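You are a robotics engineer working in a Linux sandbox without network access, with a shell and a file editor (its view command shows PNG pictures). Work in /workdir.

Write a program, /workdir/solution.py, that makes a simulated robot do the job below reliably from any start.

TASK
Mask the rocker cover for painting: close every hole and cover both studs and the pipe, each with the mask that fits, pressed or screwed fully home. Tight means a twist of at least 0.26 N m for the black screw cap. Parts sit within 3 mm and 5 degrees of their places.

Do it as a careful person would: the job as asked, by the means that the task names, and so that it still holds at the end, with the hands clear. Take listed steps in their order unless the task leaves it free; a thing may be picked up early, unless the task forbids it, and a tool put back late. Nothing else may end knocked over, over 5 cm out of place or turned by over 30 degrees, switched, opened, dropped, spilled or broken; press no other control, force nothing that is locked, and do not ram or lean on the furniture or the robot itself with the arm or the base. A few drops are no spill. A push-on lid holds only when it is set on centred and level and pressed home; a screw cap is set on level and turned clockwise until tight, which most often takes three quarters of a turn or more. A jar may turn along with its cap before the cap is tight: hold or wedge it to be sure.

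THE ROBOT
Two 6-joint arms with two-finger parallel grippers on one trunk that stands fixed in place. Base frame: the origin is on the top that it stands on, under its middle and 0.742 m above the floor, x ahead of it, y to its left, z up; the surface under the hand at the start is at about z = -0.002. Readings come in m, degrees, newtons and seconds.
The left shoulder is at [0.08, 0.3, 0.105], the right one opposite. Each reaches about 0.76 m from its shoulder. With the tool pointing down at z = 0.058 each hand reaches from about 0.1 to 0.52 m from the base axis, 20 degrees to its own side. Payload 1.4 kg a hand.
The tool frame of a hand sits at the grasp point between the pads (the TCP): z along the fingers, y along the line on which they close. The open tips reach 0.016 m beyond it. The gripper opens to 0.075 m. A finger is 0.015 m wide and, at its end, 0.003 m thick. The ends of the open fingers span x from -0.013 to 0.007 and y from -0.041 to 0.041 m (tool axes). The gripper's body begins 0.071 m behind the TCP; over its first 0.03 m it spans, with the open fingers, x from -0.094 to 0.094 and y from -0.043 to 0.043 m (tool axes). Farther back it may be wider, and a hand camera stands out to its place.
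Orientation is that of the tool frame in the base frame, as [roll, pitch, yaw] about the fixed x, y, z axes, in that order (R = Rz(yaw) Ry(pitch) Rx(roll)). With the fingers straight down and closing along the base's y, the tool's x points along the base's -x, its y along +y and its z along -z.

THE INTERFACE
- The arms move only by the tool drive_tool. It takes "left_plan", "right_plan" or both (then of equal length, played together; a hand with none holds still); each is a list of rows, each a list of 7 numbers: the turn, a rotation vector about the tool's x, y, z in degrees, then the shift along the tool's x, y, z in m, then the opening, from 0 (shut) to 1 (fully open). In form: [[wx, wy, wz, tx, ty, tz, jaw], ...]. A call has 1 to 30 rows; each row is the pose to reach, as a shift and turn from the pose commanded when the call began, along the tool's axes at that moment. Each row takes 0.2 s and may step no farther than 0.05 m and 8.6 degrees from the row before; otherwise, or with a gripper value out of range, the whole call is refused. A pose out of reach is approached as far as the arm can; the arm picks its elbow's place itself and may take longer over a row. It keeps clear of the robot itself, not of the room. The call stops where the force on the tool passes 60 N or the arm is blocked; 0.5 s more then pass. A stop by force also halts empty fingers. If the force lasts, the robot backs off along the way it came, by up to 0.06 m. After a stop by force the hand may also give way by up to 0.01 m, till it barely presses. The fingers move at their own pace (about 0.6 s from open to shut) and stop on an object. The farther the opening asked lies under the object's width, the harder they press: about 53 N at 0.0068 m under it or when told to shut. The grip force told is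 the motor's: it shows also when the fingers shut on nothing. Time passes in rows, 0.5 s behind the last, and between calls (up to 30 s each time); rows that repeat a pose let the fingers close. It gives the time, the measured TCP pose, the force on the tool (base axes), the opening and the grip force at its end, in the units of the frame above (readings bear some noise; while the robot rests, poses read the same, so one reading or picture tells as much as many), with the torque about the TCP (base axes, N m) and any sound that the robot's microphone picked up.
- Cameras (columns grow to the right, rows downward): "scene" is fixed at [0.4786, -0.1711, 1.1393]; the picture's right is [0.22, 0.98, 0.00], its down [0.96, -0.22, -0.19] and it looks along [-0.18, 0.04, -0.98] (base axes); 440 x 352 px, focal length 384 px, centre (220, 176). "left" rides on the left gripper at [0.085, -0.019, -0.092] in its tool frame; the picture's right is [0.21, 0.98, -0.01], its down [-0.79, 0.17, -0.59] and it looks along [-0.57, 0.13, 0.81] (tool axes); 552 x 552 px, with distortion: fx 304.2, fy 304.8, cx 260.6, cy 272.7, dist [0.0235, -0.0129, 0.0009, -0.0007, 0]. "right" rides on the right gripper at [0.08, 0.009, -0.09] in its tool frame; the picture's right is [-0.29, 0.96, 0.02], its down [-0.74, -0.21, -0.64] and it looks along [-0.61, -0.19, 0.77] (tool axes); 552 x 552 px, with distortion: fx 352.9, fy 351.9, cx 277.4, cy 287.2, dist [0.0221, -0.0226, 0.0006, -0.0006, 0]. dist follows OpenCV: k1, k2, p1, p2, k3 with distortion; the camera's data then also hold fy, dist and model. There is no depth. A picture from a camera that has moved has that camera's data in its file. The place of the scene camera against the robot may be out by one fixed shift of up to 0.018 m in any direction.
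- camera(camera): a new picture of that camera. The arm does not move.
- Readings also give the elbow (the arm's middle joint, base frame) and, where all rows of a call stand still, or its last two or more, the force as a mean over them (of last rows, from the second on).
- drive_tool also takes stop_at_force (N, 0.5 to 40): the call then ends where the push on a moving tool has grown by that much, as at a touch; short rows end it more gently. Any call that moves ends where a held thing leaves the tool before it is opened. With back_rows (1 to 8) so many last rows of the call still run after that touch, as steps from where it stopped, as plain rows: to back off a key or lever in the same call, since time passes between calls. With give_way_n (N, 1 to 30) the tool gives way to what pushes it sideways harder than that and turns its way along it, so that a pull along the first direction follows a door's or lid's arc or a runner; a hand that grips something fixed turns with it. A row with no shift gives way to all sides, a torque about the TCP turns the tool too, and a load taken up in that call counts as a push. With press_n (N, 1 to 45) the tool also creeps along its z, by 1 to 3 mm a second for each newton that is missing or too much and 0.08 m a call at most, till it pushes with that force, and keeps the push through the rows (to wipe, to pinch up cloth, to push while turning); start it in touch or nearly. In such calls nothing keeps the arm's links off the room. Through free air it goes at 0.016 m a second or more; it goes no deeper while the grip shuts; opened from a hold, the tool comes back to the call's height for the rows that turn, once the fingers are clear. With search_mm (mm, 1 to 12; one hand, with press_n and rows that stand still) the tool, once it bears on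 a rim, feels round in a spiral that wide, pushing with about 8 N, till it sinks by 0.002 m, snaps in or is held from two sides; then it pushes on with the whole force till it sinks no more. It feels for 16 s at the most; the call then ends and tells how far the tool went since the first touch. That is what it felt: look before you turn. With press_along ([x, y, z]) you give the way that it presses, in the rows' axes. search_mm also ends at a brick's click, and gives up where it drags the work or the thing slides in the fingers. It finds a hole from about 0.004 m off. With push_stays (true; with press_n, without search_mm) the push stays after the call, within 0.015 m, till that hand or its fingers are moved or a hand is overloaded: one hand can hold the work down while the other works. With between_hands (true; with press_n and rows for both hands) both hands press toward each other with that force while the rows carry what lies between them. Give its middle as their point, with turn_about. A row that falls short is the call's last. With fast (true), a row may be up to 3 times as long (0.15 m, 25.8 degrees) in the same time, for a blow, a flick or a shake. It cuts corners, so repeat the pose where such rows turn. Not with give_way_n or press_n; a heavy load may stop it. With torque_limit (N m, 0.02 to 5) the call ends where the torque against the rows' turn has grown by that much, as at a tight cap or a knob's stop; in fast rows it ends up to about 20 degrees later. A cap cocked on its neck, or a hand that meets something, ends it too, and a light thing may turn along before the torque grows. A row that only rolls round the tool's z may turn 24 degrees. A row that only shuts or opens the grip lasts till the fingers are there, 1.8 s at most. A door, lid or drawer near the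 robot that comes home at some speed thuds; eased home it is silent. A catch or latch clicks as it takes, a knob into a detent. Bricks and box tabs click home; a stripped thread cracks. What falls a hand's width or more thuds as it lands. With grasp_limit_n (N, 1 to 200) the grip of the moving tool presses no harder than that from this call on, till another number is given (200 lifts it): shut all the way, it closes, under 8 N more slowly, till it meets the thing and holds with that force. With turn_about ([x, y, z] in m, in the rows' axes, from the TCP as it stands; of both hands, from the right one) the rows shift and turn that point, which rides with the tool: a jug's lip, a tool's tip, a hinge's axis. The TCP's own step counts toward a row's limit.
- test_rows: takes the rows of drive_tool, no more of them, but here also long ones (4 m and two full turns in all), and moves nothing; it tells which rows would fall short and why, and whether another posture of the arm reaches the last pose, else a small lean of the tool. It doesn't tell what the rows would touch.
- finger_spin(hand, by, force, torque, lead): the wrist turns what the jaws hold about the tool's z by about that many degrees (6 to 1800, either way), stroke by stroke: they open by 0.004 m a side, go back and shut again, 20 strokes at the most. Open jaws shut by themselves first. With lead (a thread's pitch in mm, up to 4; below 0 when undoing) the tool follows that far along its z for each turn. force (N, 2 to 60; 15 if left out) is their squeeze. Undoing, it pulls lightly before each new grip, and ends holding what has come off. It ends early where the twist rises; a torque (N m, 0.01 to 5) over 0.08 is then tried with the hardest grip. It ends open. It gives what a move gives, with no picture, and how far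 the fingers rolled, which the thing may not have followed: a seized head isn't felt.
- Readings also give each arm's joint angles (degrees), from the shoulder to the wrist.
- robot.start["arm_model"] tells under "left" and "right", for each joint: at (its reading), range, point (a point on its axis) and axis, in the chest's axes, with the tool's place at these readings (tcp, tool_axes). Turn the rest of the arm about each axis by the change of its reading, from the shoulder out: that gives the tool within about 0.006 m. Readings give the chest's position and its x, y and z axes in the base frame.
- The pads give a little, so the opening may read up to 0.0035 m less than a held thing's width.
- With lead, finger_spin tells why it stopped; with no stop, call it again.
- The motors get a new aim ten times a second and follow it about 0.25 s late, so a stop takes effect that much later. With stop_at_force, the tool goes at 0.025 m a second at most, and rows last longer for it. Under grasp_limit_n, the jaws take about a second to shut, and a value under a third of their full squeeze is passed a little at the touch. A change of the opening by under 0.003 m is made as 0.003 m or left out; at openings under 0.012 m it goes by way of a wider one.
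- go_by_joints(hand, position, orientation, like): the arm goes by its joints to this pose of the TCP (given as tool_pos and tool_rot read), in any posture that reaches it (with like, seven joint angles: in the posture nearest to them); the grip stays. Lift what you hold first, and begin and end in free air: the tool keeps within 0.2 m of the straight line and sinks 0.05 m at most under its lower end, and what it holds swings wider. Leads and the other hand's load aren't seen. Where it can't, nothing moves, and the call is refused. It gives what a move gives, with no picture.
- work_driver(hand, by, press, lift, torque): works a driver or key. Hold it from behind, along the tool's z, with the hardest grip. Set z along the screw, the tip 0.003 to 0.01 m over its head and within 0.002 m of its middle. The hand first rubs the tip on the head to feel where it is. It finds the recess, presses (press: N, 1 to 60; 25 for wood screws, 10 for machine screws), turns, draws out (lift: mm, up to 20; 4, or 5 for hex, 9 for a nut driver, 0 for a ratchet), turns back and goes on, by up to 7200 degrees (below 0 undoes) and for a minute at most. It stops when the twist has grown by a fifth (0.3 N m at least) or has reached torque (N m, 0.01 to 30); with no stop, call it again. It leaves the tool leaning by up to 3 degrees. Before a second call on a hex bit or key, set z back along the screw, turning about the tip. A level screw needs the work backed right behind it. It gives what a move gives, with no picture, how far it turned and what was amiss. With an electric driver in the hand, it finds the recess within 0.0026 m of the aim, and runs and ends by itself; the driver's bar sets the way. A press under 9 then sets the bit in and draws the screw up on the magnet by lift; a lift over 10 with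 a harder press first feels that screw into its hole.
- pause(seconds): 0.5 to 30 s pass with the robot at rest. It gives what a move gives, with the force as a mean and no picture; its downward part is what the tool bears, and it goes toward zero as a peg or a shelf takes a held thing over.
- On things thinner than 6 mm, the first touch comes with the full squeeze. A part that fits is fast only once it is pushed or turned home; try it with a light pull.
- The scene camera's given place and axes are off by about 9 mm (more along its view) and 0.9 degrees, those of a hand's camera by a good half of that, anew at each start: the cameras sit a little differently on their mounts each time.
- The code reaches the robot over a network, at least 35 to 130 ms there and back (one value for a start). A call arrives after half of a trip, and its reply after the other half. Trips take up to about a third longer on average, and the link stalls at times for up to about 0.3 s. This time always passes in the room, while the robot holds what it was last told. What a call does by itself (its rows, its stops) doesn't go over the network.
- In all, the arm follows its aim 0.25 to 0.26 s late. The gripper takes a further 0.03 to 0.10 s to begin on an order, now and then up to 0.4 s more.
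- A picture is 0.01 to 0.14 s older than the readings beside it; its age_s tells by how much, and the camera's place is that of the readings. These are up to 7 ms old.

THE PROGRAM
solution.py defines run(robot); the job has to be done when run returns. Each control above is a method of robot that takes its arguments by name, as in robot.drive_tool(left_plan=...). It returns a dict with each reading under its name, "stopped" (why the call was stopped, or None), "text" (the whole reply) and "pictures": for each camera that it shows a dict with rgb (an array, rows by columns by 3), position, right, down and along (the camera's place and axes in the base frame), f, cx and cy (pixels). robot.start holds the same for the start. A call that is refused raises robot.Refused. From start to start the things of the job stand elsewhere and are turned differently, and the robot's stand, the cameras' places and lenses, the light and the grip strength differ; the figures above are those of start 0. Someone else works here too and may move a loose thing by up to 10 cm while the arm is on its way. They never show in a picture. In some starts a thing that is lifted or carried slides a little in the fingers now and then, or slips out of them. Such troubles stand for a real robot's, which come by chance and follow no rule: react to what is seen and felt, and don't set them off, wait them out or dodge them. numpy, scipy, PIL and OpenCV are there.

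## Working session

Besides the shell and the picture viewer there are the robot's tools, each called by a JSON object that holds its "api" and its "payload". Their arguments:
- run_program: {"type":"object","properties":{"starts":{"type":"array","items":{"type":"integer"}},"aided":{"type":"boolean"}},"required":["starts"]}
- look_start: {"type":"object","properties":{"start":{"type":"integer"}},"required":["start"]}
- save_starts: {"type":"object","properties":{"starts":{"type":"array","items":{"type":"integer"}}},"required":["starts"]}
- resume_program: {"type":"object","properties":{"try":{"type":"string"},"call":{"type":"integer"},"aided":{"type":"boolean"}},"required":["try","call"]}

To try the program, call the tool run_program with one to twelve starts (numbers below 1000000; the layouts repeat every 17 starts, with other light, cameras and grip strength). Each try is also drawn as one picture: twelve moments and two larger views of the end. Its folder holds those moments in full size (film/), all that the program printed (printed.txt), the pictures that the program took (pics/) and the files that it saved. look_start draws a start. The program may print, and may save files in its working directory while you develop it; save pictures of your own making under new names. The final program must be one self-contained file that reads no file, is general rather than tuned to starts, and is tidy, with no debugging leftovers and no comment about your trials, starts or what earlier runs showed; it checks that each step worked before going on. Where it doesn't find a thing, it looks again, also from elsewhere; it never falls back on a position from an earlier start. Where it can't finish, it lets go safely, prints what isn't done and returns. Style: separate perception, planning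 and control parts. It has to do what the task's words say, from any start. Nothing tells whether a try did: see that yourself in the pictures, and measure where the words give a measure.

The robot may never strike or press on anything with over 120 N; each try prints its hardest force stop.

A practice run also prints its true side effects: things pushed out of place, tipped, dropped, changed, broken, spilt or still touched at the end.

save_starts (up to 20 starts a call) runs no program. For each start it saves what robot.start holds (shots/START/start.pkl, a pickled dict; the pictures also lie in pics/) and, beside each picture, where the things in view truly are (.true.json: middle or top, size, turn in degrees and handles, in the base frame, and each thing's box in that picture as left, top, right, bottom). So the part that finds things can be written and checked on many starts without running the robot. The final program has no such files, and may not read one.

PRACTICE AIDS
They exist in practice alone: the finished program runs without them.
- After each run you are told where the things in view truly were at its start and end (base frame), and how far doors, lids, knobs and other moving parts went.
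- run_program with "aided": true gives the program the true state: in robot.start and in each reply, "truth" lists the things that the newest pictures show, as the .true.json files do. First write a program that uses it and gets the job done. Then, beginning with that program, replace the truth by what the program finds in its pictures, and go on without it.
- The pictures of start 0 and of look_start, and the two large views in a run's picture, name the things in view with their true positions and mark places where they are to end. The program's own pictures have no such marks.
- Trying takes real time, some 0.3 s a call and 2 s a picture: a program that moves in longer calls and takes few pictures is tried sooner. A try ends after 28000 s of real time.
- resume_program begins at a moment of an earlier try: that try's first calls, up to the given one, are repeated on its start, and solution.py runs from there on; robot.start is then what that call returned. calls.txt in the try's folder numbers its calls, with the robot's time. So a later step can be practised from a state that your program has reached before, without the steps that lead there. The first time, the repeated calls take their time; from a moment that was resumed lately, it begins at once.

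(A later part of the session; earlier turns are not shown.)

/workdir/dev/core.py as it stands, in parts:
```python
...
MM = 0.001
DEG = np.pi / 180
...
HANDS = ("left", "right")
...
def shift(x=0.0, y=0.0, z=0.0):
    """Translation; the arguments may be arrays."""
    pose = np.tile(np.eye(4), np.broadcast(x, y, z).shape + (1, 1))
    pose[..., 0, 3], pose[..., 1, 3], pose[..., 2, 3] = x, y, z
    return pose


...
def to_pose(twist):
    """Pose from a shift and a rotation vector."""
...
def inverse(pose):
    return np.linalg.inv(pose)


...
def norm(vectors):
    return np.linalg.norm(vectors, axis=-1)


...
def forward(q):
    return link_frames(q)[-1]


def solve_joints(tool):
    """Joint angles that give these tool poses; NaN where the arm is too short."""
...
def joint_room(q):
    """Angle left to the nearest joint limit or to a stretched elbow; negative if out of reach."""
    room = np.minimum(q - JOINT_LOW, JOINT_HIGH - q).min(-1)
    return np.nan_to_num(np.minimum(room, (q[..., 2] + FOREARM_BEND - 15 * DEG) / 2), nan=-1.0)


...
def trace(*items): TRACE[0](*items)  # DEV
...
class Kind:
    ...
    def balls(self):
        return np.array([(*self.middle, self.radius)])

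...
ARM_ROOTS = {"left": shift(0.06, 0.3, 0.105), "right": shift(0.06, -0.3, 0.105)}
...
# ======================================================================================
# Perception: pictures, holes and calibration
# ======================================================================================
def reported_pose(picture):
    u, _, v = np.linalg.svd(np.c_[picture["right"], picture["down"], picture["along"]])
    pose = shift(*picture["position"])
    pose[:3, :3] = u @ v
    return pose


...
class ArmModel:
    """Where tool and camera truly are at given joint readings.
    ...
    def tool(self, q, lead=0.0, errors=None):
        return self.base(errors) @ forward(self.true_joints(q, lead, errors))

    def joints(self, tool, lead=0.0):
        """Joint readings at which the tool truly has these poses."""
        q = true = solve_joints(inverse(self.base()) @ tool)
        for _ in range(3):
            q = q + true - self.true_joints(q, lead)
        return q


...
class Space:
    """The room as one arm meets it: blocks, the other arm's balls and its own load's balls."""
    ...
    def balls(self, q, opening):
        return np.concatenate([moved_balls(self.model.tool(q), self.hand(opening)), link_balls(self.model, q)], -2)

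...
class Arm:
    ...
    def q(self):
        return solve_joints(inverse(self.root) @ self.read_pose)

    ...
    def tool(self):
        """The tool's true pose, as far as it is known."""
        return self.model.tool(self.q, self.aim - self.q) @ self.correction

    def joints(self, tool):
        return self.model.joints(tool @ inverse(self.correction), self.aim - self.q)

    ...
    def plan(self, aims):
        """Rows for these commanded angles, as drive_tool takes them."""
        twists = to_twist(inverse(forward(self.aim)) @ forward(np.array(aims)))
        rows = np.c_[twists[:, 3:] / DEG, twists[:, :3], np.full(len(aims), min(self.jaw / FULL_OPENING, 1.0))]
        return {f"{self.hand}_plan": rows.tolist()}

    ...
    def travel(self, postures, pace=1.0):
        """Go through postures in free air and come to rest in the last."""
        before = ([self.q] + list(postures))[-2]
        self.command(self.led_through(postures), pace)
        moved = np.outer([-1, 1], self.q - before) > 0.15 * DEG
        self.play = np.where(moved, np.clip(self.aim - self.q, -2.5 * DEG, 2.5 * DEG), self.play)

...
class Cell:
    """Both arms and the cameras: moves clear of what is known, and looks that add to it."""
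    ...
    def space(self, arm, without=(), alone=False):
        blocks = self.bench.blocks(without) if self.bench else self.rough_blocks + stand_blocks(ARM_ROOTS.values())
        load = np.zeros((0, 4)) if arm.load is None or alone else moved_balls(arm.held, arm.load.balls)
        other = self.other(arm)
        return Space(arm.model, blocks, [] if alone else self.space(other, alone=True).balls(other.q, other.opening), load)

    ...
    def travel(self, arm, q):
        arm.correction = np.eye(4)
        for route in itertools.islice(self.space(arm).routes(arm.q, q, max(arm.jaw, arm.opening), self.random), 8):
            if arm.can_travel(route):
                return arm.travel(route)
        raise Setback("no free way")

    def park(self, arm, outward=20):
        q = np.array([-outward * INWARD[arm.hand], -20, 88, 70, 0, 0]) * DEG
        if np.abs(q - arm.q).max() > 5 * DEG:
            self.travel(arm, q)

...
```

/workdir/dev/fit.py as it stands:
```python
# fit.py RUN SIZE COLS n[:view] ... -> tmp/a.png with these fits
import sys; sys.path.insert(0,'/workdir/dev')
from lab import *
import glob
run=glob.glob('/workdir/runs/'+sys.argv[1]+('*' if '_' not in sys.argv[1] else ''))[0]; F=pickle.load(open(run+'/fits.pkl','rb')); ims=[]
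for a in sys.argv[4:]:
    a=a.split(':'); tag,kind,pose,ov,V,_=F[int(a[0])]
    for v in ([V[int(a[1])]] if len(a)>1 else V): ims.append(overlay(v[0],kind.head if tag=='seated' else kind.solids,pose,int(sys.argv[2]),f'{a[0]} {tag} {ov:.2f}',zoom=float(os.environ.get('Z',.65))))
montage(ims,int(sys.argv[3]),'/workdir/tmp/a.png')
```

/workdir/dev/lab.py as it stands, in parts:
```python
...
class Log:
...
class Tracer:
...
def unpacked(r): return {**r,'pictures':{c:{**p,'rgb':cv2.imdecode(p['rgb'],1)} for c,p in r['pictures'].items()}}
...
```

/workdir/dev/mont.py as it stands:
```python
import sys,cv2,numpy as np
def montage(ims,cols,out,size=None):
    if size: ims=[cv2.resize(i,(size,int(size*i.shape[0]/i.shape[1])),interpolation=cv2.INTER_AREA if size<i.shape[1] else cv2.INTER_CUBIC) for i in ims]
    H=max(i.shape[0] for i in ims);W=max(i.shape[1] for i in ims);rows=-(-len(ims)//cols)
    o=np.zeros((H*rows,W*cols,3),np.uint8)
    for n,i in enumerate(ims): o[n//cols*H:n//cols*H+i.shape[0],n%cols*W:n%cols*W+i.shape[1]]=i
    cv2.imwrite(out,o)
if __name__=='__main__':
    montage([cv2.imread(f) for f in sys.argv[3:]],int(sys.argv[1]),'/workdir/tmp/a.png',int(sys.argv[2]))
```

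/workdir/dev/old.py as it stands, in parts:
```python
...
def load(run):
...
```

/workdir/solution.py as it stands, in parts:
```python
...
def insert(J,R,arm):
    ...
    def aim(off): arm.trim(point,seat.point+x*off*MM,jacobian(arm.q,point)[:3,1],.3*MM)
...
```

```bash
cd /workdir && cat runs/017_start6/trace.txt | grep -v -E "examine.*(green|blue|orange|red)" | cut -c1-520; cat runs/017_start6/printed.txt
```

```text
[84 t109 r90] plan right -0.31 True 10.0 [  4.    2.5 121.   47.6  -2.  -14. ]
[94 t122 r100] grip [-0.3 -0.3 -0.1] 12.86 9.6 11.2
[96 t124 r103] held #2 green [ 325.1 -298.    77.9] tilt 2.61 ov 0.92 [-1.4 -0.1 -1.2 -0.  -1.9 -0.1]
[102 t132 r112] held #3 green [ 357.2 -102.8  100. ] tilt 0.92 ov 0.91 [ 0.   0.   0.1 -0.6 -0.7  0.1]
[104 t132 r114] held #4 green [ 355.7 -104.1  102.1] tilt 3.14 ov 0.59 [ 1.8 -0.  -2.3 -0.6 -2.2  0.2]
[154 t193 r178] pecks [(3, 3.0, -0.1, 3.0), (2, 1.0, -0.3, 1.2), (1, -0.2, -4.5, -0.6), (-3, -2.7, -1.2, -0.4), (-2, -1.5, -2.5, 0.1), (-1, -0.7, -2.4, 0.8), (0, 0.0, -2.0, -0.9)]
[155 t193 r179] held #5 green [ 358.6 -104.    83.7] tilt 2.46 ov 0.95 [ 0.1 -0.1 -0.1  0.2  1.5  0. ]
[162 t199 r187] touch [-0.3 -0.8  0.4] [-2.  -0.7  0.3]  [0.361, -0.092, 0.078] 5 -40.0
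[163 t218 r214] ["right joints allow a turn about the tool's z of: [120.0, -120.0]", 'the right tool went since the first touch: [-0.0005, -0.0003, -0.0019]']
[164 t218 r215] searched [ -1.6   1.7 -16.5] [1.9 0.2 6.2]  [0.36, -0.091, 0.062] 2 -39.0
[166 t219 r216] regained [ -1.1   0.6 -16.6] [-0.3 -0.5  4.3]  [0.36, -0.091, 0.062] 2 -39.0
[168 t221 r219] in [ -0.6  -0.4 -16.9] [2.6 2.3 3.6]  [0.36, -0.092, 0.062] 2 -38.0
[170 t223 r222] open [ -0.9   0.1 -16.9] [-0.8 -0.3 -0.1]  [0.361, -0.091, 0.062] 0 -30.0
[178 t233 r229] F5 [-4.2 -1.5 -0.7] [1.2 0.4 7.5]  [0.361, -0.092, 0.062] 2 -30.0
[180 t234 r231] F10 [-4.5 -2.9 -1.5] [ 1.6  0.5 11. ]  [0.36, -0.092, 0.062] 4 -30.0
[182 t236 r234] F17 [-4.  -2.2 -2.5] [ 1.   0.9 19.6] snap [0.36, -0.092, 0.061] 0 -30.0
[187 t241 r240] end [-3.6 -3.  33. ] [-3.  -1.8 -0.7]  [0.36, -0.092, 0.061] 0 -30.0
[187 t241 r240] seated #6 green [ 359.1 -104.4   65.4] tilt 1.8 ov 0.9 [ 0.  -0.  -0.4]
[190 t244 r243] plan left -1.07 True 0.0 [17.2 22.3 96.4 61.  -3.2 -0.8]
[199 t257 r252] grip [ 0.4 -0.4  0.7] 20.78 15.2 5.4
[201 t259 r255] held #9 red [368.3 388.8  73.3] tilt 2.19 ov 0.88 [-0.3 -0.3  0.3  1.  -3.4 -0. ]
[204 t262 r260] test right hand would fall short: row 7, 8, 9, 10 (row 7: the arm would meet the other arm; short by 0.014 m and 8.0 degrees; no clear posture reaches the last pose from here; it does with the tool turned by [-2.0, -10.0, -11.0] degrees about the base axes)
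[205 t262 r260] test right hand would fall short: row 6, 7, 8, 9, 10 (row 6: the arm would meet the other arm; short by 0.004 m and 3.0 degrees; no clear posture reaches the last pose from here; it does with the tool turned by [14.0, 2.0, -5.0] degrees about the base axes)
[206 t262 r260] test right hand would fall short: row 7, 8, 9, 10, 11 (row 7: the arm would meet the other arm; short by 0.006 m and 4.0 degrees; no clear posture reaches the last pose from here; it does with the tool turned by [14.0, 2.0, -5.0] degrees about the base axes)
[207 t262 r260] test right hand would fall short: row 7, 8, 9, 10, 11, 12 (row 7: the arm would meet the other arm; short by 0.004 m and 2.0 degrees; no clear posture reaches the last pose from here; it does with the tool turned by [14.0, 3.0, -5.0] degrees about the base axes)
[208 t262 r260] test right hand would fall short: row 7, 8, 9, 10, 11 (row 7: the arm would meet the other arm; short by 0.009 m and 5.0 degrees; no clear posture reaches the last pose from here; it does with the tool turned by [14.0, 2.0, -5.0] degrees about the base axes)
[209 t262 r261] test right hand would fall short: row 7, 8, 9, 10, 11 (row 7: the arm would meet the other arm; short by 0.01 m and 6.0 degrees; no clear posture reaches the last pose from here; it does with the tool turned by [14.0, 2.0, -5.0] degrees about the base axes)
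[210 t262 r261] test right hand would fall short: row 8, 9, 10, 11, 12, 13, 14 (row 8: the arm would meet the other arm; short by 0.007 m and 5.0 degrees; no clear posture reaches the last pose from here; it does with the tool turned by [14.0, 3.0, -5.0] degrees about the base axes)
[211 t262 r261] test right hand would fall short: row 10, 11, 12 (row 10: the arm would meet the other arm; short by 0.007 m and 2.0 degrees; no clear posture reaches the last pose from here; it does with the tool turned by [14.0, 2.0, -5.0] degrees about the base axes)
[211 t262 r261] FAIL red pipe cap no free way ['run', 'insert', 'call_witness', 'go_viewing', 'go', 'travel']
[215 t268 r265] examine #10 yellow [ 204.8 -363.     7.6] tilt 96.41 ov 0.92
[215 t268 r266] plan right 4.05 False 80.0 [  5.4 -17.4 146.9  50.    6.4 -59.5]
[218 t271 r269] examine #11 yellow [ 204.8 -362.5    8.5] tilt 98.39 ov 0.93
[222 t277 r273] grip [-0.4  0.7  0. ] 7.42 6.5 51.2
[224 t279 r276] held #12 yellow [ 206.3 -362.8   53.1] tilt 102.92 ov 0.98 [-0.1 -0.2  0.7 -0.1 -4.5 -0.1]
[229 t290 r287] handover [ 0.3 -0.1  0.1] [ 16.6   7.8 117.4  51.7 -47.3  61.2] [-79.4 -13.2 143.1  -8.7 -27.7  98.1] 10.0
[231 t290 r289] held #13 yellow [270.3 -78.2 121.6] tilt 62.17 ov 0.9 [ 0.5  0.3 -1.4 -0.3  4.7  0.1]
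[232 t290 r290] offered #14 yellow [270.1 -78.2 121.8] tilt 62.17 ov 0.88 [-0.1 -0.   0.2]
[236 t296 r296] grip [ 0.1 -0.7  0.5] 11.87 10.5 50.9
[240 t301 r302] held #15 yellow [261.  -66.4 133.2] tilt 62.61 ov 0.8 [ 0.3  0.3  0.2  0.   0.4 -0. ]
[246 t311 r313] held #16 yellow [245.7 111.6  81.8] tilt 0.83 ov 0.86 [-0.2 -0.   0.1 -0.2  0.8  0.2]
[248 t311 r315] held #17 yellow [245.9 111.6  81.5] tilt 1.18 ov 0.87 [-0.  -0.   0.3 -0.1 -0.4  0.3]
[291 t367 r384] pecks [(3, 4.1, -0.5, 7.5), (2, 1.1, -0.8, 7.7), (1, 1.8, -0.5, 7.7), (-3, -4.6, -0.4, 7.3), (-2, -0.9, -3.5, 4.8), (-1, -0.4, -3.3, 3.6), (0, 0.4, -3.4, 4.1)]
[292 t367 r384] held #18 yellow [240.9 115.   71.3] tilt 1.29 ov 0.88 [-0.  -0.1  0.1  0.1  0.9 -0.2]
[296 t371 r389] touch [-3.2 -0.8  1.5] [-0.3  0.2  1. ]  [0.238, 0.126, 0.065] 0 92.0
[297 t388 r412] ["left joints allow a turn about the tool's z of: [170.0, -70.0]", 'the left tool went since the first touch: [-0.0017, -0.0002, 0.0001]']
[298 t388 r412] searched [-5.5 -0.4 -0.3] [ 1.9 -2.3  6. ]  [0.236, 0.127, 0.063] 2 93.0
[300 t389 r414] regained [-4.1  0.6 -0.1] [0.1 0.4 4.4]  [0.236, 0.127, 0.063] 2 93.0
[302 t391 r417] held #19 yellow [238.1 116.7  79. ] tilt 0.69 ov 0.82 [-0.   0.1 -0.2  0.2  0.1 -0.1]
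[310 t399 r427] direct [ 0.  -0.1 -3.4] [-1.1  0.8  3.8]  [0.241, 0.125, 0.06] 1 92.0
[312 t401 r429] in [ 0.4 -0.7 -4.2] [ 0.9 -0.3  7.3]  [0.24, 0.126, 0.059] 2 92.0
[314 t402 r432] F5 [ 0.4 -0.6 -5. ] [-0.8 -0.3 10.7]  [0.241, 0.126, 0.059] 2 92.0
[316 t404 r434] F10 [-0.9 -0.5 -9. ] [ 1.1  1.2 11.5]  [0.24, 0.126, 0.055] 2 92.0
[318 t405 r437] F17 [-1.4 -0.1 -9.7] [ 0.4  0.7 18.8]  [0.24, 0.126, 0.054] 2 92.0
[320 t407 r440] F25 [ -3.5   2.1 -14.3] [-0.5  1.1 24.2]  [0.24, 0.126, 0.054] 2 92.0
[322 t408 r443] F34 [ -4.9   1.5 -15.7] [ 0.   0.8 30.7]  [0.24, 0.126, 0.053] 2 92.0
[324 t410 r446] F42 [ -5.2   2.1 -20.7] [ 2.5  0.4 34.7] snap [0.24, 0.126, 0.049] 0 93.0
[329 t415 r452] end [-0.4  0.9 15.3] [-0.8 -0.2 -1.9]  [0.241, 0.126, 0.049] 0 93.0
[329 t415 r452] seated #20 yellow [240.7 115.3  54.6] tilt 0.72 ov 0.96 [-0.  -0.1 -0.3]
[332 t418 r455] examine #21 black [ 444.5 -421.    15.6] tilt 3.38 ov 0.95
[332 t418 r455] plan right -0.44 True 10.0 [-15.1  36.1  78.1  63.3  10.6  48. ]
[335 t422 r458] examine #22 black [ 444.7 -422.    14.9] tilt 1.97 ov 0.94
[346 t436 r469] grip [ 0.5 -1.  -1.8] 10.88 10.9 51.0
[348 t438 r471] held #23 black [ 439.5 -421.5   49.4] tilt 5.26 ov 0.94 [ 0.3 -0.2  0.6 -0.8  2.  -1. ]
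[354 t448 r484] held #24 black [ 277.5 -104.8   90.7] tilt 2.46 ov 0.77 [ 0.1  0.  -0.4 -0.7  1.3 -0.7]
[356 t448 r486] held #25 black [ 277.1 -105.2   91.3] tilt 5.35 ov 0.7 [ 1.3 -0.3 -1.  -1.3 -7.   4.1]
[407 t512 r556] pecks [(3, 2.9, -0.9, 2.5), (2, -0.1, -3.7, 2.5), (1, 0.5, -3.4, 1.1), (-3, -5.2, 0.5, 4.0), (-2, -0.5, -3.6, 3.9), (-1, 1.6, -1.1, 3.7), (0, -0.3, -3.4, 0.2)]
[408 t512 r557] held #26 black [ 279.3 -102.8   80.4] tilt 2.98 ov 0.79 [-0.3  0.   1.5  1.5  1.8 -0.2]
[415 t518 r564] touch [-0.4 -2.2  0.7] [-0.9 -0.9  0.5]  [0.28, -0.092, 0.076] 4 -128.0
[416 t536 r591] ["right joints allow a turn about the tool's z of: [130.0, -110.0]", 'the right tool went since the first touch: [-0.0004, -0.0001, -0.0001]']
[417 t536 r592] searched [-1.1  0.5 -6. ] [ 3.  -5.9  3.2]  [0.28, -0.09, 0.07] 0 -128.0
[419 t537 r594] regained [-0.6  0.1 -5.9] [ 2.1 -0.9  2.1]  [0.28, -0.09, 0.07] 0 -128.0
[421 t539 r597] in [-0.   0.9 -6.3] [3.5 3.3 4.8]  [0.28, -0.09, 0.07] 0 -128.0
[421 t539 r597] ok [-120. -110. -100.  -90.  -80.  -70.  -60.  -50.  -40.  -30.  -20.  -10.    0.   10.   20.   30.   40.   50.   60.   70.   80.   90.  100.]
[427 t546 r612] stroke [(-29, 1.1, 0.06, 10.9, -158.0, 0.069, ''), (-59, 1.3, 0.09, 11.2, 173.0, 0.069, ''), (-80, 1.4, 0.09, 11.2, 153.0, 0.069, '')]
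[434 t563 r626] stroke [(70, 1.2, 0.08, 39.7, 125.0, 0.069, '')]
[439 t568 r631] end [ 0.2  1.2 24.3] [-1.3  0.2 -1. ]  [0.28, -0.091, 0.069] 0 125.0
[439 t568 r631] seated #27 black [ 278.4 -102.5   72.4] tilt 1.96 ov 0.85 [-0.1  0.1  2.7]
[442 t572 r635] plan left -0.07 True 0.0 [-17.   42.   68.7  57.  -16.2 -63.5]
[452 t587 r646] grip [ 0.4 -0.1 -0. ] 11.87 10.5 51.0
[454 t588 r648] held #30 orange [524.1 164.4  53.3] tilt 17.16 ov 0.97 [-2.   0.7  1.8 -0.1  1.  -0.7]
[461 t600 r661] test right hand would fall short: row 13 (row 13: the arm would meet the other arm; short by 0.007 m and 2.0 degrees; no clear posture reaches the last pose from here; it does with the tool turned by [10.0, 8.0, 8.0] degrees about the base axes)
[462 t600 r661] test right hand would fall short: row 13 (row 13: the arm would meet the other arm; short by 0.006 m and 1.0 degrees; no clear posture reaches the last pose from here; it does with the tool turned by [10.0, 8.0, 8.0] degrees about the base axes)
[463 t600 r661] test right hand would fall short: row 14 (row 14: the arm would meet the other arm; short by 0.007 m and 2.0 degrees; no clear posture reaches the last pose from here; it does with the tool turned by [10.0, 8.0, 8.0] degrees about the base axes)
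[465 t604 r665] stopped stopped in row 15 (left hand): the arm was blocked (arm near the other arm); the commanded pose is now the measured one []
[466 t604 r666] FAIL orange sensor mask stopped in row 15 (left hand): the arm was blocked (arm near the other arm); the commanded pose is now the measured one ['run', 'insert', 'call_witness', 'go_viewing', 'go', 'travel', 'travel', 'command']
[470 t609 r670] plan left -0.71 True 0.0 [-62.7 -15.5 138.1  55.3   0.2  29.1]
[476 t618 r677] grip [-0.2 -0.3 -0.4] 14.84 13.0 51.1
[478 t619 r680] held #33 blue [148.7 161.5  61.2] tilt 0.73 ov 0.97 [-1.4  0.4  2.2  0.3 -0.4 -0.2]
[483 t625 r687] held #34 blue [320.4  90.9  92.7] tilt 4.33 ov 0.9 [-0.5  0.2  1.8  0.  -3.6 -0.6]
[485 t625 r689] held #35 blue [318.7  91.8  96.1] tilt 2.86 ov 0.9 [ 1.2  0.  -3.6  2.   2.4 -0. ]
[526 t679 r759] pecks [(3, 3.6, -0.8, 4.2), (2, 2.4, -1.2, 3.2), (1, 0.2, -3.9, 2.5), (-3, -2.3, -3.3, 1.0), (-2, 0.1, -3.9, 2.4), (-1, -0.3, -3.4, 2.0), (0, -1.4, -3.2, 1.1)]
[527 t679 r760] held #36 blue [323.5  93.9  77.6] tilt 2.5 ov 0.93 [ 0.6 -0.2  0.3 -0.8 -1.5  0. ]
[531 t683 r766] touch [-2.3  2.2  1.8] [-1.1  0.8  0.2]  [0.318, 0.108, 0.07] 3 -24.0
[532 t701 r793] ["left joints allow a turn about the tool's z of: [120.0, -120.0]", 'the left tool went since the first touch: [-0.0007, 0.0015, -0.0001]', 'stops so far: 1']
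[533 t701 r794] searched [-3.8  6.5 -0.8] [-2.8 -0.9  2.1]  [0.315, 0.11, 0.067] 2 -24.0
[535 t702 r796] regained [-4.9  4.8 -0.5] [ 0.  -0.8 -0.1]  [0.315, 0.11, 0.067] 2 -24.0
[537 t703 r798] held #37 blue [317.   95.5  87.5] tilt 1.63 ov 0.95 [-0.2 -0.1  0.1 -0.6  1.8 -0.3]
[542 t709 r807] direct [-1.1  0.5 -4.4] [-0.9 -0.6  1.6]  [0.318, 0.107, 0.064] 3 -26.0
[544 t710 r810] in [-0.7 -0.2 -5.1] [ 2.5 -2.3  5.8]  [0.318, 0.107, 0.063] 1 -26.0
[546 t712 r813] F5 [-0.5 -0.7 -6.5] [-0.8  1.2  8. ]  [0.319, 0.107, 0.062] 1 -26.0
[548 t713 r816] F10 [ 0.5 -1.6 -7.9] [-0.2  0.5 12. ]  [0.32, 0.106, 0.061] 1 -26.0
[550 t715 r819] F17 [  0.6  -2.3 -13.4] [ 0.2  0.  16. ]  [0.32, 0.106, 0.056] 1 -26.0
[552 t716 r822] F25 [  0.3  -2.7 -14.2] [ 0.1 -0.3 24.7]  [0.32, 0.106, 0.056] 1 -26.0
[554 t718 r826] F34 [ -1.6  -1.3 -19.9] [ 0.7  0.5 29.9]  [0.32, 0.106, 0.055] 1 -26.0
[556 t719 r829] F42 [ -2.5  -1.2 -26. ] [ 0.2  1.2 34.4] snap [0.32, 0.106, 0.051] 0 -25.0
[561 t724 r836] end [-0.2  0.3 14.9] [-0.8  0.4 -1.4]  [0.32, 0.106, 0.051] 0 -25.0
[561 t724 r836] seated #38 blue [320.6  93.7  56.4] tilt 1.38 ov 0.96 [-0.   0.1 -0.4]
```

```bash
cd /workdir && cat > dev/hist.py <<'EOF'
import sys; sys.path.insert(0,'/workdir/dev')
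from lab import *
import glob
def rq(r,h):
    T=shift(*r[h+'_tool_pos']); T[:3,:3]=Rotation.from_euler('xyz',r[h+'_tool_rot'],degrees=True).as_matrix(); return solve_joints(inverse(ARM_ROOTS[h])@T)
def history(run):
    "call, hand, aim before, aim after, q before, q after, rows, reply"
    L=pickle.load(open(glob.glob(f'/workdir/runs/{run}*')[0]+'/log.pkl','rb')); aim={h:rq(L[0][2],h) for h in HANDS}; q=dict(aim); out=[]
    for n,(name,k,r) in enumerate(L):
        if 'left_tool_pos' not in r or n==0: continue
        for h in HANDS:
            if name=='go_by_joints' and k['hand']==h: aim[h]=q[h]
            if name=='drive_tool' and h+'_plan' in k:
                row=np.array(k[h+'_plan'][-1]); a=solve_joints(forward(aim[h])@to_pose(np.r_[row[3:6],row[:3]*DEG])); out.append((n,h,aim[h],a,q[h],rq(r,h),len(k[h+'_plan']),r)); aim[h]=a
            q[h]=rq(r,h)
    return out
EOF
cat > tmp/t1.py <<'EOF'
import sys; sys.path.insert(0,'/workdir/dev')
from hist import *
for n,h,a0,a1,q0,q1,rows,r in history('017'):
    if 251<=n<=280 or 360<=n<=375: print(n,h[0],rows,'da',((a1-a0)/DEG)[1:5],'dq',((q1-q0)/DEG)[:5],'lead',((a1-q1)/DEG)[1:5])
EOF
python3 tmp/t1.py; Z=.5 python3 dev/fit.py 017 230 7 9 2 11:1 12 13 14 15 16 18 20 24 25:1 27
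```

```text
251 l 4 da [-2.05  2.02 -0.89  0.97] dq [ 0.51 -0.49  2.12 -0.07  0.96] lead [-0.65  0.48 -0.29  0.34]
252 l 2 da [ 0.    0.   -0.61  0.59] dq [ 0.01  0.05 -0.06 -0.23  0.43] lead [-0.7   0.54 -0.67  0.5 ]
253 l 2 da [-0.    0.   -0.35  0.21] dq [-0.03  0.03 -0.03  0.   -0.  ] lead [-0.73  0.57 -1.02  0.72]
254 l 2 da [-0.    0.   -0.32  0.17] dq [ 0.08 -0.02  0.04 -0.76  0.39] lead [-0.71  0.53 -0.58  0.51]
255 l 2 da [ 0.    0.    1.21 -0.89] dq [ 0.01  0.03 -0.03  0.05 -0.06] lead [-0.74  0.56  0.58 -0.32]
256 l 2 da [0.   0.   0.25 0.68] dq [ 0.06 -0.    0.02  0.41  0.12] lead [-0.74  0.54  0.42  0.24]
257 l 6 da [ 4.45  0.   -0.    0.  ] dq [-0.11  1.6  -0.05  0.07 -0.02] lead [2.1  0.6  0.35 0.25]
258 l 6 da [-3.86  0.    0.    0.  ] dq [ 0.11 -0.6   0.06 -0.03  0.04] lead [-1.15  0.54  0.38  0.21]
259 l 2 da [ 0.    0.   -1.   -0.68] dq [-0.06 -0.05 -0.08  0.04 -0.21] lead [-1.11  0.62 -0.67 -0.26]
260 l 2 da [-0.    0.   -0.25 -0.  ] dq [-0.02 -0.22  0.07 -0.26  0.01] lead [-0.88  0.54 -0.65 -0.27]
261 l 2 da [ 0.    0.   -0.07 -0.12] dq [0. 0. 0. 0. 0.] lead [-0.88  0.54 -0.72 -0.38]
262 l 2 da [-0.    0.   -0.07 -0.08] dq [-0.05 -0.02  0.01  0.01 -0.01] lead [-0.87  0.53 -0.8  -0.46]
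263 l 2 da [-0.    0.   -0.08 -0.14] dq [ 0.09 -0.    0.   -0.01  0.01] lead [-0.87  0.53 -0.87 -0.62]
264 l 6 da [ 3.84 -0.    0.    0.  ] dq [-0.03  0.96 -0.1  -0.23 -0.1 ] lead [ 2.01  0.63 -0.64 -0.51]
265 l 6 da [-3.82  0.    0.   -0.  ] dq [-0.02 -0.87 -0.1   0.04 -0.17] lead [-0.94  0.73 -0.68 -0.35]
266 l 2 da [0.   0.   1.11 0.  ] dq [ 0.09 -0.08 -0.01  0.16  0.08] lead [-0.86  0.74  0.27 -0.43]
267 l 2 da [-0.    0.   -0.63  0.79] dq [-0.03 -0.04  0.04 -0.05  0.06] lead [-0.81  0.7  -0.31  0.31]
268 l 2 da [-0.    0.   -0.   -0.71] dq [-0.02  0.06 -0.06  0.05 -0.06] lead [-0.87  0.76 -0.36 -0.34]
269 l 6 da [ 4.04  0.   -0.    0.  ] dq [-0.08  1.08 -0.07  0.13  0.08] lead [ 2.09  0.83 -0.49 -0.42]
270 l 6 da [-3.82  0.    0.    0.  ] dq [ 0.12 -0.79  0.12  0.03 -0.04] lead [-0.94  0.71 -0.52 -0.38]
271 l 2 da [-0.    0.   -0.72 -0.66] dq [-0.04 -0.09  0.13 -0.63 -0.39] lead [-0.85  0.58 -0.61 -0.65]
272 l 2 da [-0.    0.   -0.27 -0.36] dq [-0.06 -0.2   0.12 -0.28 -0.35] lead [-0.66  0.47 -0.6  -0.66]
273 l 2 da [-0.    0.   -0.1  -0.16] dq [ 0.05  0.01 -0.01 -0.01  0.01] lead [-0.67  0.48 -0.69 -0.83]
274 l 2 da [-0.    0.   -0.09 -0.1 ] dq [ 0.   -0.04  0.04 -0.14  0.01] lead [-0.63  0.44 -0.64 -0.93]
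275 l 2 da [-0.   0.   0.  -0.1] dq [-0.06  0.03  0.06 -0.07 -0.63] lead [-0.66  0.38 -0.57 -0.4 ]
276 l 5 da [3.36 0.   0.   0.  ] dq [-0.01  0.56 -0.05 -0.08 -0.03] lead [ 2.14  0.43 -0.49 -0.37]
277 l 6 da [-3.84  0.    0.   -0.  ] dq [ 0.03 -0.96  0.02  0.03 -0.04] lead [-0.74  0.41 -0.52 -0.33]
278 l 2 da [0.   0.   1.06 1.25] dq [ 0.03  0.02  0.05 -0.06  0.29] lead [-0.76  0.36  0.6   0.63]
279 l 2 da [0.   0.   0.19 0.35] dq [ 0.07 -0.04 -0.03  0.17  0.64] lead [-0.72  0.39  0.62  0.34]
280 l 2 da [ 0.    0.    0.05 -0.75] dq [-0.02  0.05 -0.03  0.32 -0.08] lead [-0.77  0.42  0.35 -0.33]
360 r 2 da [0.   0.   0.5  0.37] dq [ 0.02  0.16 -0.18  0.56  0.56] lead [ 0.75 -1.01  0.56  0.61]
361 r 2 da [ 0.    0.    0.16 -1.02] dq [ 0.18  0.05 -0.11  0.27 -0.07] lead [ 0.7  -0.91  0.44 -0.33]
362 r 2 da [0.   0.   0.   0.72] dq [-0.    0.02 -0.13  0.1   0.09] lead [ 0.68 -0.77  0.34  0.3 ]
363 r 2 da [ 0.   -0.    0.    0.15] dq [0. 0. 0. 0. 0.] lead [ 0.68 -0.77  0.34  0.45]
364 r 2 da [ 0.   -0.    0.    0.15] dq [-0.08 -0.05  0.15 -0.1   0.  ] lead [ 0.73 -0.92  0.44  0.6 ]
365 r 5 da [ 2.46  0.   -0.   -0.  ] dq [ 0.14  1.44 -0.29  0.26  0.06] lead [ 1.75 -0.63  0.18  0.54]
366 r 6 da [-3.73 -0.   -0.    0.  ] dq [-0.13 -0.65 -0.03 -0.01 -0.08] lead [-1.33 -0.59  0.2   0.62]
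367 r 2 da [ 0.   -0.   -0.62  0.  ] dq [ 0.07 -0.   -0.02  0.01  0.1 ] lead [-1.33 -0.58 -0.43  0.52]
368 r 2 da [ 0.    0.   -0.17  0.  ] dq [ 0.04 -0.31 -0.03 -0.07  0.06] lead [-1.02 -0.55 -0.54  0.47]
369 r 2 da [-0.    0.   -0.09  0.06] dq [-0.01  0.02 -0.02  0.   -0.  ] lead [-1.04 -0.53 -0.63  0.53]
370 r 2 da [ 0.    0.   -0.08  0.04] dq [ 0.01  0.02 -0.01 -0.11 -0.01] lead [-1.06 -0.52 -0.6   0.58]
371 r 6 da [ 3.94 -0.    0.   -0.  ] dq [ 0.03  1.5   0.03 -0.52  0.02] lead [ 1.39 -0.55 -0.08  0.57]
372 r 6 da [-3.95  0.   -0.    0.  ] dq [-0.03 -1.43 -0.01  0.03  0.04] lead [-1.12 -0.54 -0.11  0.53]
373 r 2 da [-0.    0.    0.69 -0.  ] dq [-0.04 -0.04 -0.01  0.15  0.01] lead [-1.08 -0.53  0.44  0.52]
374 r 2 da [ 0.   -0.    0.21 -0.94] dq [ 0.   -0.04  0.07  0.09 -0.19] lead [-1.04 -0.6   0.56 -0.23]
375 r 2 da [ 0.    0.    0.07 -0.18] dq [ 0.01  0.02 -0.02  0.    0.  ] lead [-1.06 -0.58  0.62 -0.41]
```

View /workdir/tmp/a.png

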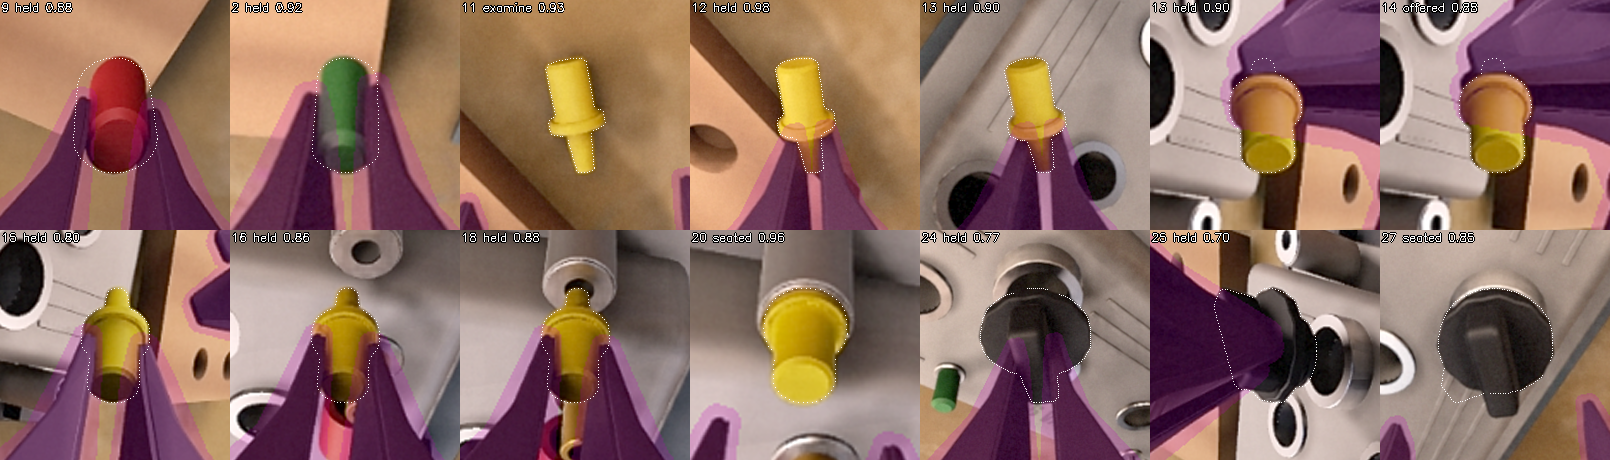

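```bash
cd /workdir && cat > tmp/t2.py <<'EOF'
import sys; sys.path.insert(0,'/workdir/dev')
from hist import *
for run,n in (('015',127),('017',465),('017',236)):
    L=pickle.load(open(glob.glob(f'/workdir/runs/{run}*')[0]+'/log.pkl','rb')); B=[]; r=L[n][2]
    for h in HANDS:
        st=unpacked(L[0][2]); m=ArmModel(ARM_ROOTS[h],inverse(ARM_ROOTS[h]@forward(rq(st,h)))@reported_pose(st['pictures'][h])); B.append(Space(m,[],[],np.zeros((0,4))).balls(rq(r,h),r[h+'_opening']))
        print(h,rq(r,h)/DEG,r[h+'_contact_force'])
    G=norm(B[0][:,None,:3]-B[1][None,:,:3])-B[0][:,None,3]-B[1][None,:,3]; N=len(G)
    print(run,n,[(int(i-N),int(j-N),round(float(G[i,j]/MM))) for i,j in zip(*np.unravel_index(np.argsort(G,None if 0 else None,) if 0 else np.argsort(G.ravel())[:8],G.shape))])
EOF
python3 tmp/t2.py; ls runs/017_start6/film; python3 -c "
import cv2;im=cv2.imread('runs/017_start6/film.png');print(im.shape)"
```

```text
left [-52.89  21.07  85.17  74.18  -2.23  37.93] [1.5, -0.4, 0.4]
right [ 46.03 -32.47 111.27  40.33   5.2   30.19] [-0.8, 0.0, 2.1]
015 127 [(-14, -69, 16), (-14, -71, 16), (-14, -65, 19), (-14, -67, 20), (-1, -47, 21), (-1, -53, 21), (-1, -41, 22), (-1, -59, 23)]
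left [-52.54  19.24  88.61  71.8   -1.39  39.27] [1.0, 0.3, -0.5]
right [ 14.35  -2.62  98.51  60.14 -39.42 -20.68] [-0.6, 0.0, -1.8]
017 465 [(-22, -71, 67), (-22, -69, 69), (-22, -67, 70), (-23, -71, 72), (-23, -69, 72), (-22, -65, 73), (-22, -63, 73), (-23, -67, 75)]
left [-77.23  -3.61 135.69  -7.68 -26.96  96.55] [-1.3, 2.9, -0.8]
right [ 16.55   7.8  117.25  51.86 -47.34  61.14] [-0.9, -1.0, -0.7]
017 236 [(-70, -69, 13), (-72, -69, 13), (-70, -65, 14), (-69, -61, 14), (-72, -70, 14), (-69, -55, 14), (-72, -65, 15), (-71, -61, 15)]
00_0s.png
01_20s.png
02_59s.png
03_84s.png
04_118s.png
05_153s.png
06_230s.png
07_290s.png
08_410s.png
09_504s.png
10_663s.png
11_725s.png
(1000, 1280, 3)
```

View /workdir/runs/016_start6/film.png

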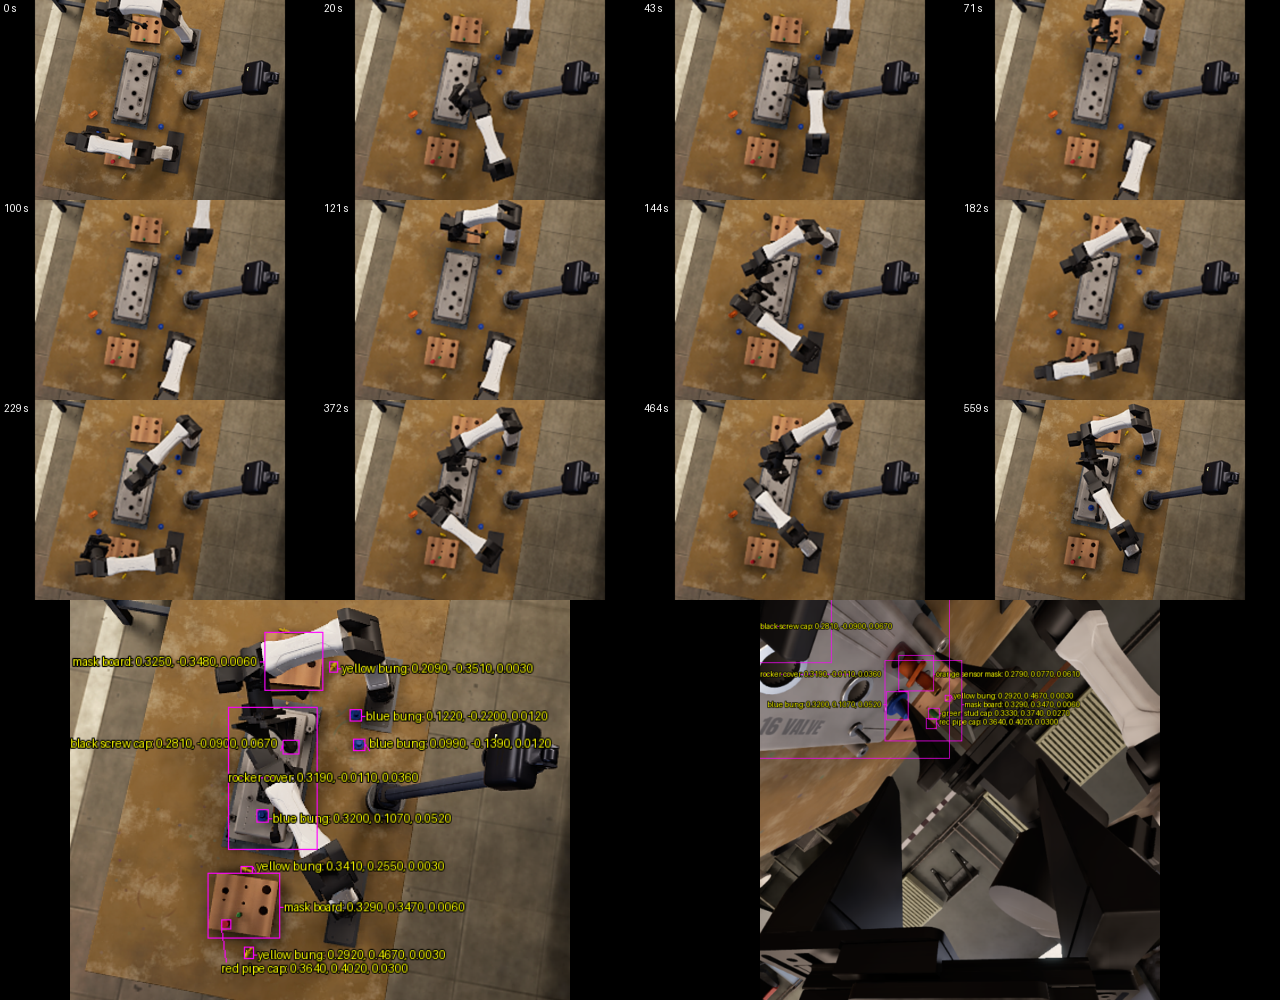

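```bash
cd /workdir && cp solution.py tmp/exp17.py && cat > solution.py <<'EOF'
import sys; sys.path.insert(0,'/workdir/dev')
from lab import *
import re
def run(robot):
    R=Log(robot); T=Tracer(R); C=Cell(R); l,r=C.arms; out=[]
    C.park(l); C.park(r); r.jaw=.008; l.jaw=.026
    C.travel(r,np.array([16.55,7.8,117.25,51.86,-47.34,61.14])*DEG); G=l.model.tool(np.array([-77.23,-3.61,135.69,-7.68,-26.96,96.55])*DEG)
    C.travel(l,l.model.joints(G@shift(z=-.05))); rng=np.random.default_rng(1)
    for i in range(60):
        g=l.model.joints(G@to_pose(np.r_[rng.normal([0,0,.035],.012 if i<30 else .03),rng.normal(0,.12 if i<30 else .45,3)]))
        if joint_room(g)<=0: continue
        Q=np.linspace(l.aim,g,31)[1:]; t=R.test_rows(**l.plan(Q))['text']; m=re.search(r'\(row (\d+): the arm would meet the other',t); n=int(m[1])-1 if m else 29
        A=C.space(l).balls(Q[n],l.opening); B=C.space(r).balls(r.q,r.opening); D=norm(A[:,None,:3]-B[None,:,:3])-A[:,None,3]-B[None,:,3]; a,b=np.unravel_index(D.argmin(),D.shape)
        out.append(('X' if m else 'o',int(a),int(b),round(D.min()/MM)))
    trace(sorted(out))
EOF
```

```text
(no output)
```

{"api": "run_program", "payload": {"starts": [6,23], "aided": true}}

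```text
start 6: the program ran to its end; ended at 19 s after 60 calls; force stops 0; side effects: none; picture: runs/018_start6/film.png
truly, at the start (base frame, m): blue bung middle [0.099, -0.139, 0.012], turned -95.0 degrees; blue bung middle [0.122, -0.22, 0.012], turned -128.0 degrees; blue bung middle [0.147, 0.176, 0.012], turned -73.0 degrees; blue bung middle [0.472, 0.263, 0.012], turned -87.0 degrees; yellow bung middle [0.366, -0.431, 0.003], turned -135.0 degrees; yellow bung middle [0.292, 0.467, 0.003], turned 117.0 degrees; yellow bung middle [0.209, -0.351, 0.003], turned -166.0 degrees; yellow bung middle [0.341, 0.255, 0.003], turned -11.0 degrees; green stud cap middle [0.324, -0.285, 0.027], turned -61.0 degrees; green stud cap middle [0.333, 0.374, 0.027], turned 145.0 degrees; red pipe cap middle [0.364, 0.401, 0.03], turned -25.0 degrees; black screw cap middle [0.45, -0.406, 0.01], turned 119.0 degrees; orange sensor mask middle [0.523, 0.175, 0.009], turned -129.0 degrees; mask board middle [0.329, 0.347, 0.006], turned 92.0 degrees; mask board middle [0.325, -0.348, 0.006], turned 95.0 degrees; rocker cover middle [0.32, -0.012, 0.036], turned 90.0 degrees
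truly, at the end (base frame, m): blue bung middle [0.099, -0.139, 0.012], turned -95.0 degrees; blue bung middle [0.122, -0.22, 0.012], turned -128.0 degrees; blue bung middle [0.147, 0.176, 0.012], turned -73.0 degrees; blue bung middle [0.472, 0.263, 0.012], turned -87.0 degrees; yellow bung middle [0.292, 0.467, 0.003], turned 117.0 degrees; yellow bung middle [0.209, -0.351, 0.003], turned -166.0 degrees; yellow bung middle [0.341, 0.255, 0.003], turned -11.0 degrees; green stud cap middle [0.333, 0.374, 0.027], turned 145.0 degrees; red pipe cap middle [0.364, 0.401, 0.03], turned -25.0 degrees; black screw cap middle [0.45, -0.406, 0.01], turned 119.0 degrees; orange sensor mask middle [0.523, 0.175, 0.009], turned -129.0 degrees; rocker cover middle [0.32, -0.012, 0.036], turned 90.0 degrees; mask board middle [0.325, -0.348, 0.006], turned 95.0 degrees; mask board middle [0.329, 0.347, 0.006], turned 92.0 degrees

start 23: the program ran to its end; ended at 23 s after 60 calls; force stops 0; side effects: none; picture: runs/018_start23/film.png
truly, at the start (base frame, m): blue bung middle [0.099, -0.139, 0.012], turned -95.0 degrees; blue bung middle [0.122, -0.22, 0.012], turned -128.0 degrees; blue bung middle [0.147, 0.176, 0.012], turned -73.0 degrees; blue bung middle [0.472, 0.263, 0.012], turned -87.0 degrees; yellow bung middle [0.362, -0.431, 0.003], turned -135.0 degrees; yellow bung middle [0.294, 0.471, 0.003], turned 117.0 degrees; yellow bung middle [0.208, -0.352, 0.003], turned -166.0 degrees; yellow bung middle [0.345, 0.254, 0.003], turned -12.0 degrees; green stud cap middle [0.324, -0.285, 0.027], turned -61.0 degrees; green stud cap middle [0.333, 0.374, 0.027], turned 145.0 degrees; red pipe cap middle [0.364, 0.401, 0.03], turned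 -25.0 degrees; black screw cap middle [0.45, -0.406, 0.01], turned 119.0 degrees; orange sensor mask middle [0.524, 0.175, 0.009], turned -129.0 degrees; mask board middle [0.329, 0.347, 0.006], turned 92.0 degrees; mask board middle [0.325, -0.348, 0.006], turned 95.0 degrees; rocker cover middle [0.32, -0.012, 0.036], turned 90.0 degrees
truly, at the end (base frame, m): blue bung middle [0.099, -0.139, 0.012], turned -95.0 degrees; blue bung middle [0.147, 0.176, 0.012], turned -73.0 degrees; blue bung middle [0.472, 0.263, 0.012], turned -87.0 degrees; yellow bung middle [0.294, 0.471, 0.003], turned 117.0 degrees; yellow bung middle [0.345, 0.254, 0.003], turned -12.0 degrees; green stud cap middle [0.324, -0.285, 0.027], turned -61.0 degrees; green stud cap middle [0.333, 0.374, 0.027], turned 145.0 degrees; red pipe cap middle [0.364, 0.401, 0.03], turned -25.0 degrees; black screw cap middle [0.45, -0.406, 0.01], turned 119.0 degrees; orange sensor mask middle [0.524, 0.175, 0.009], turned -129.0 degrees; rocker cover middle [0.32, -0.012, 0.036], turned 90.0 degrees; mask board middle [0.325, -0.348, 0.006], turned 95.0 degrees; mask board middle [0.329, 0.347, 0.006], turned 92.0 degrees
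```

```bash
cd /workdir && cat runs/018*/trace.txt | tr -d "',"
```

```text
[60 t16 r17] [(X 58 61 -18) (o 0 3 2) (o 1 22 -2) (o 1 22 1) (o 1 28 10) (o 1 29 -2) (o 2 1 -1) (o 2 2 9) (o 3 11 3) (o 3 17 -1) (o 3 22 5) (o 3 28 0) (o 3 54 7) (o 3 54 26) (o 5 6 -1) (o 5 7 14) (o 5 23 -2) (o 5 23 6) (o 5 28 -2) (o 7 16 5) (o 8 0 -3) (o 9 11 4) (o 9 22 -2) (o 9 28 -4) (o 10 6 4) (o 11 4 -1) (o 11 22 -4) (o 11 22 -4) (o 11 22 -2) (o 13 0 7) (o 13 11 -4) (o 15 10 -2) (o 15 15 -1) (o 17 2 8) (o 17 6 19) (o 17 28 -5) (o 17 28 -4) (o 20 2 -5) (o 21 22 -3) (o 21 34 -5) (o 23 28 -3) (o 25 14 -5) (o 27 2 -1) (o 29 16 18) (o 35 2 3) (o 53 61 1) (o 56 61 23) (o 57 61 -5) (o 61 61 28)]
[60 t15 r16] [(X 58 61 -17) (o 0 3 1) (o 1 17 -2) (o 1 22 1) (o 1 28 11) (o 1 29 -4) (o 2 1 -3) (o 2 2 9) (o 3 10 30) (o 3 11 4) (o 3 22 5) (o 3 28 -1) (o 3 40 24) (o 3 54 6) (o 5 22 -3) (o 5 23 -1) (o 5 28 -4) (o 5 29 7) (o 7 11 -3) (o 7 16 3) (o 7 22 -2) (o 9 7 16) (o 9 11 5) (o 9 22 -1) (o 9 29 -3) (o 10 6 2) (o 11 22 -5) (o 11 22 -2) (o 11 35 -5) (o 11 35 -4) (o 13 0 6) (o 13 11 -3) (o 15 6 -1) (o 15 15 -3) (o 16 2 -2) (o 17 2 7) (o 17 6 18) (o 17 17 -2) (o 17 28 -3) (o 21 34 -5) (o 23 23 -5) (o 23 28 -3) (o 27 3 -3) (o 29 16 17) (o 33 11 -6) (o 35 2 2) (o 50 61 4) (o 56 61 27) (o 57 61 -3)]
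```

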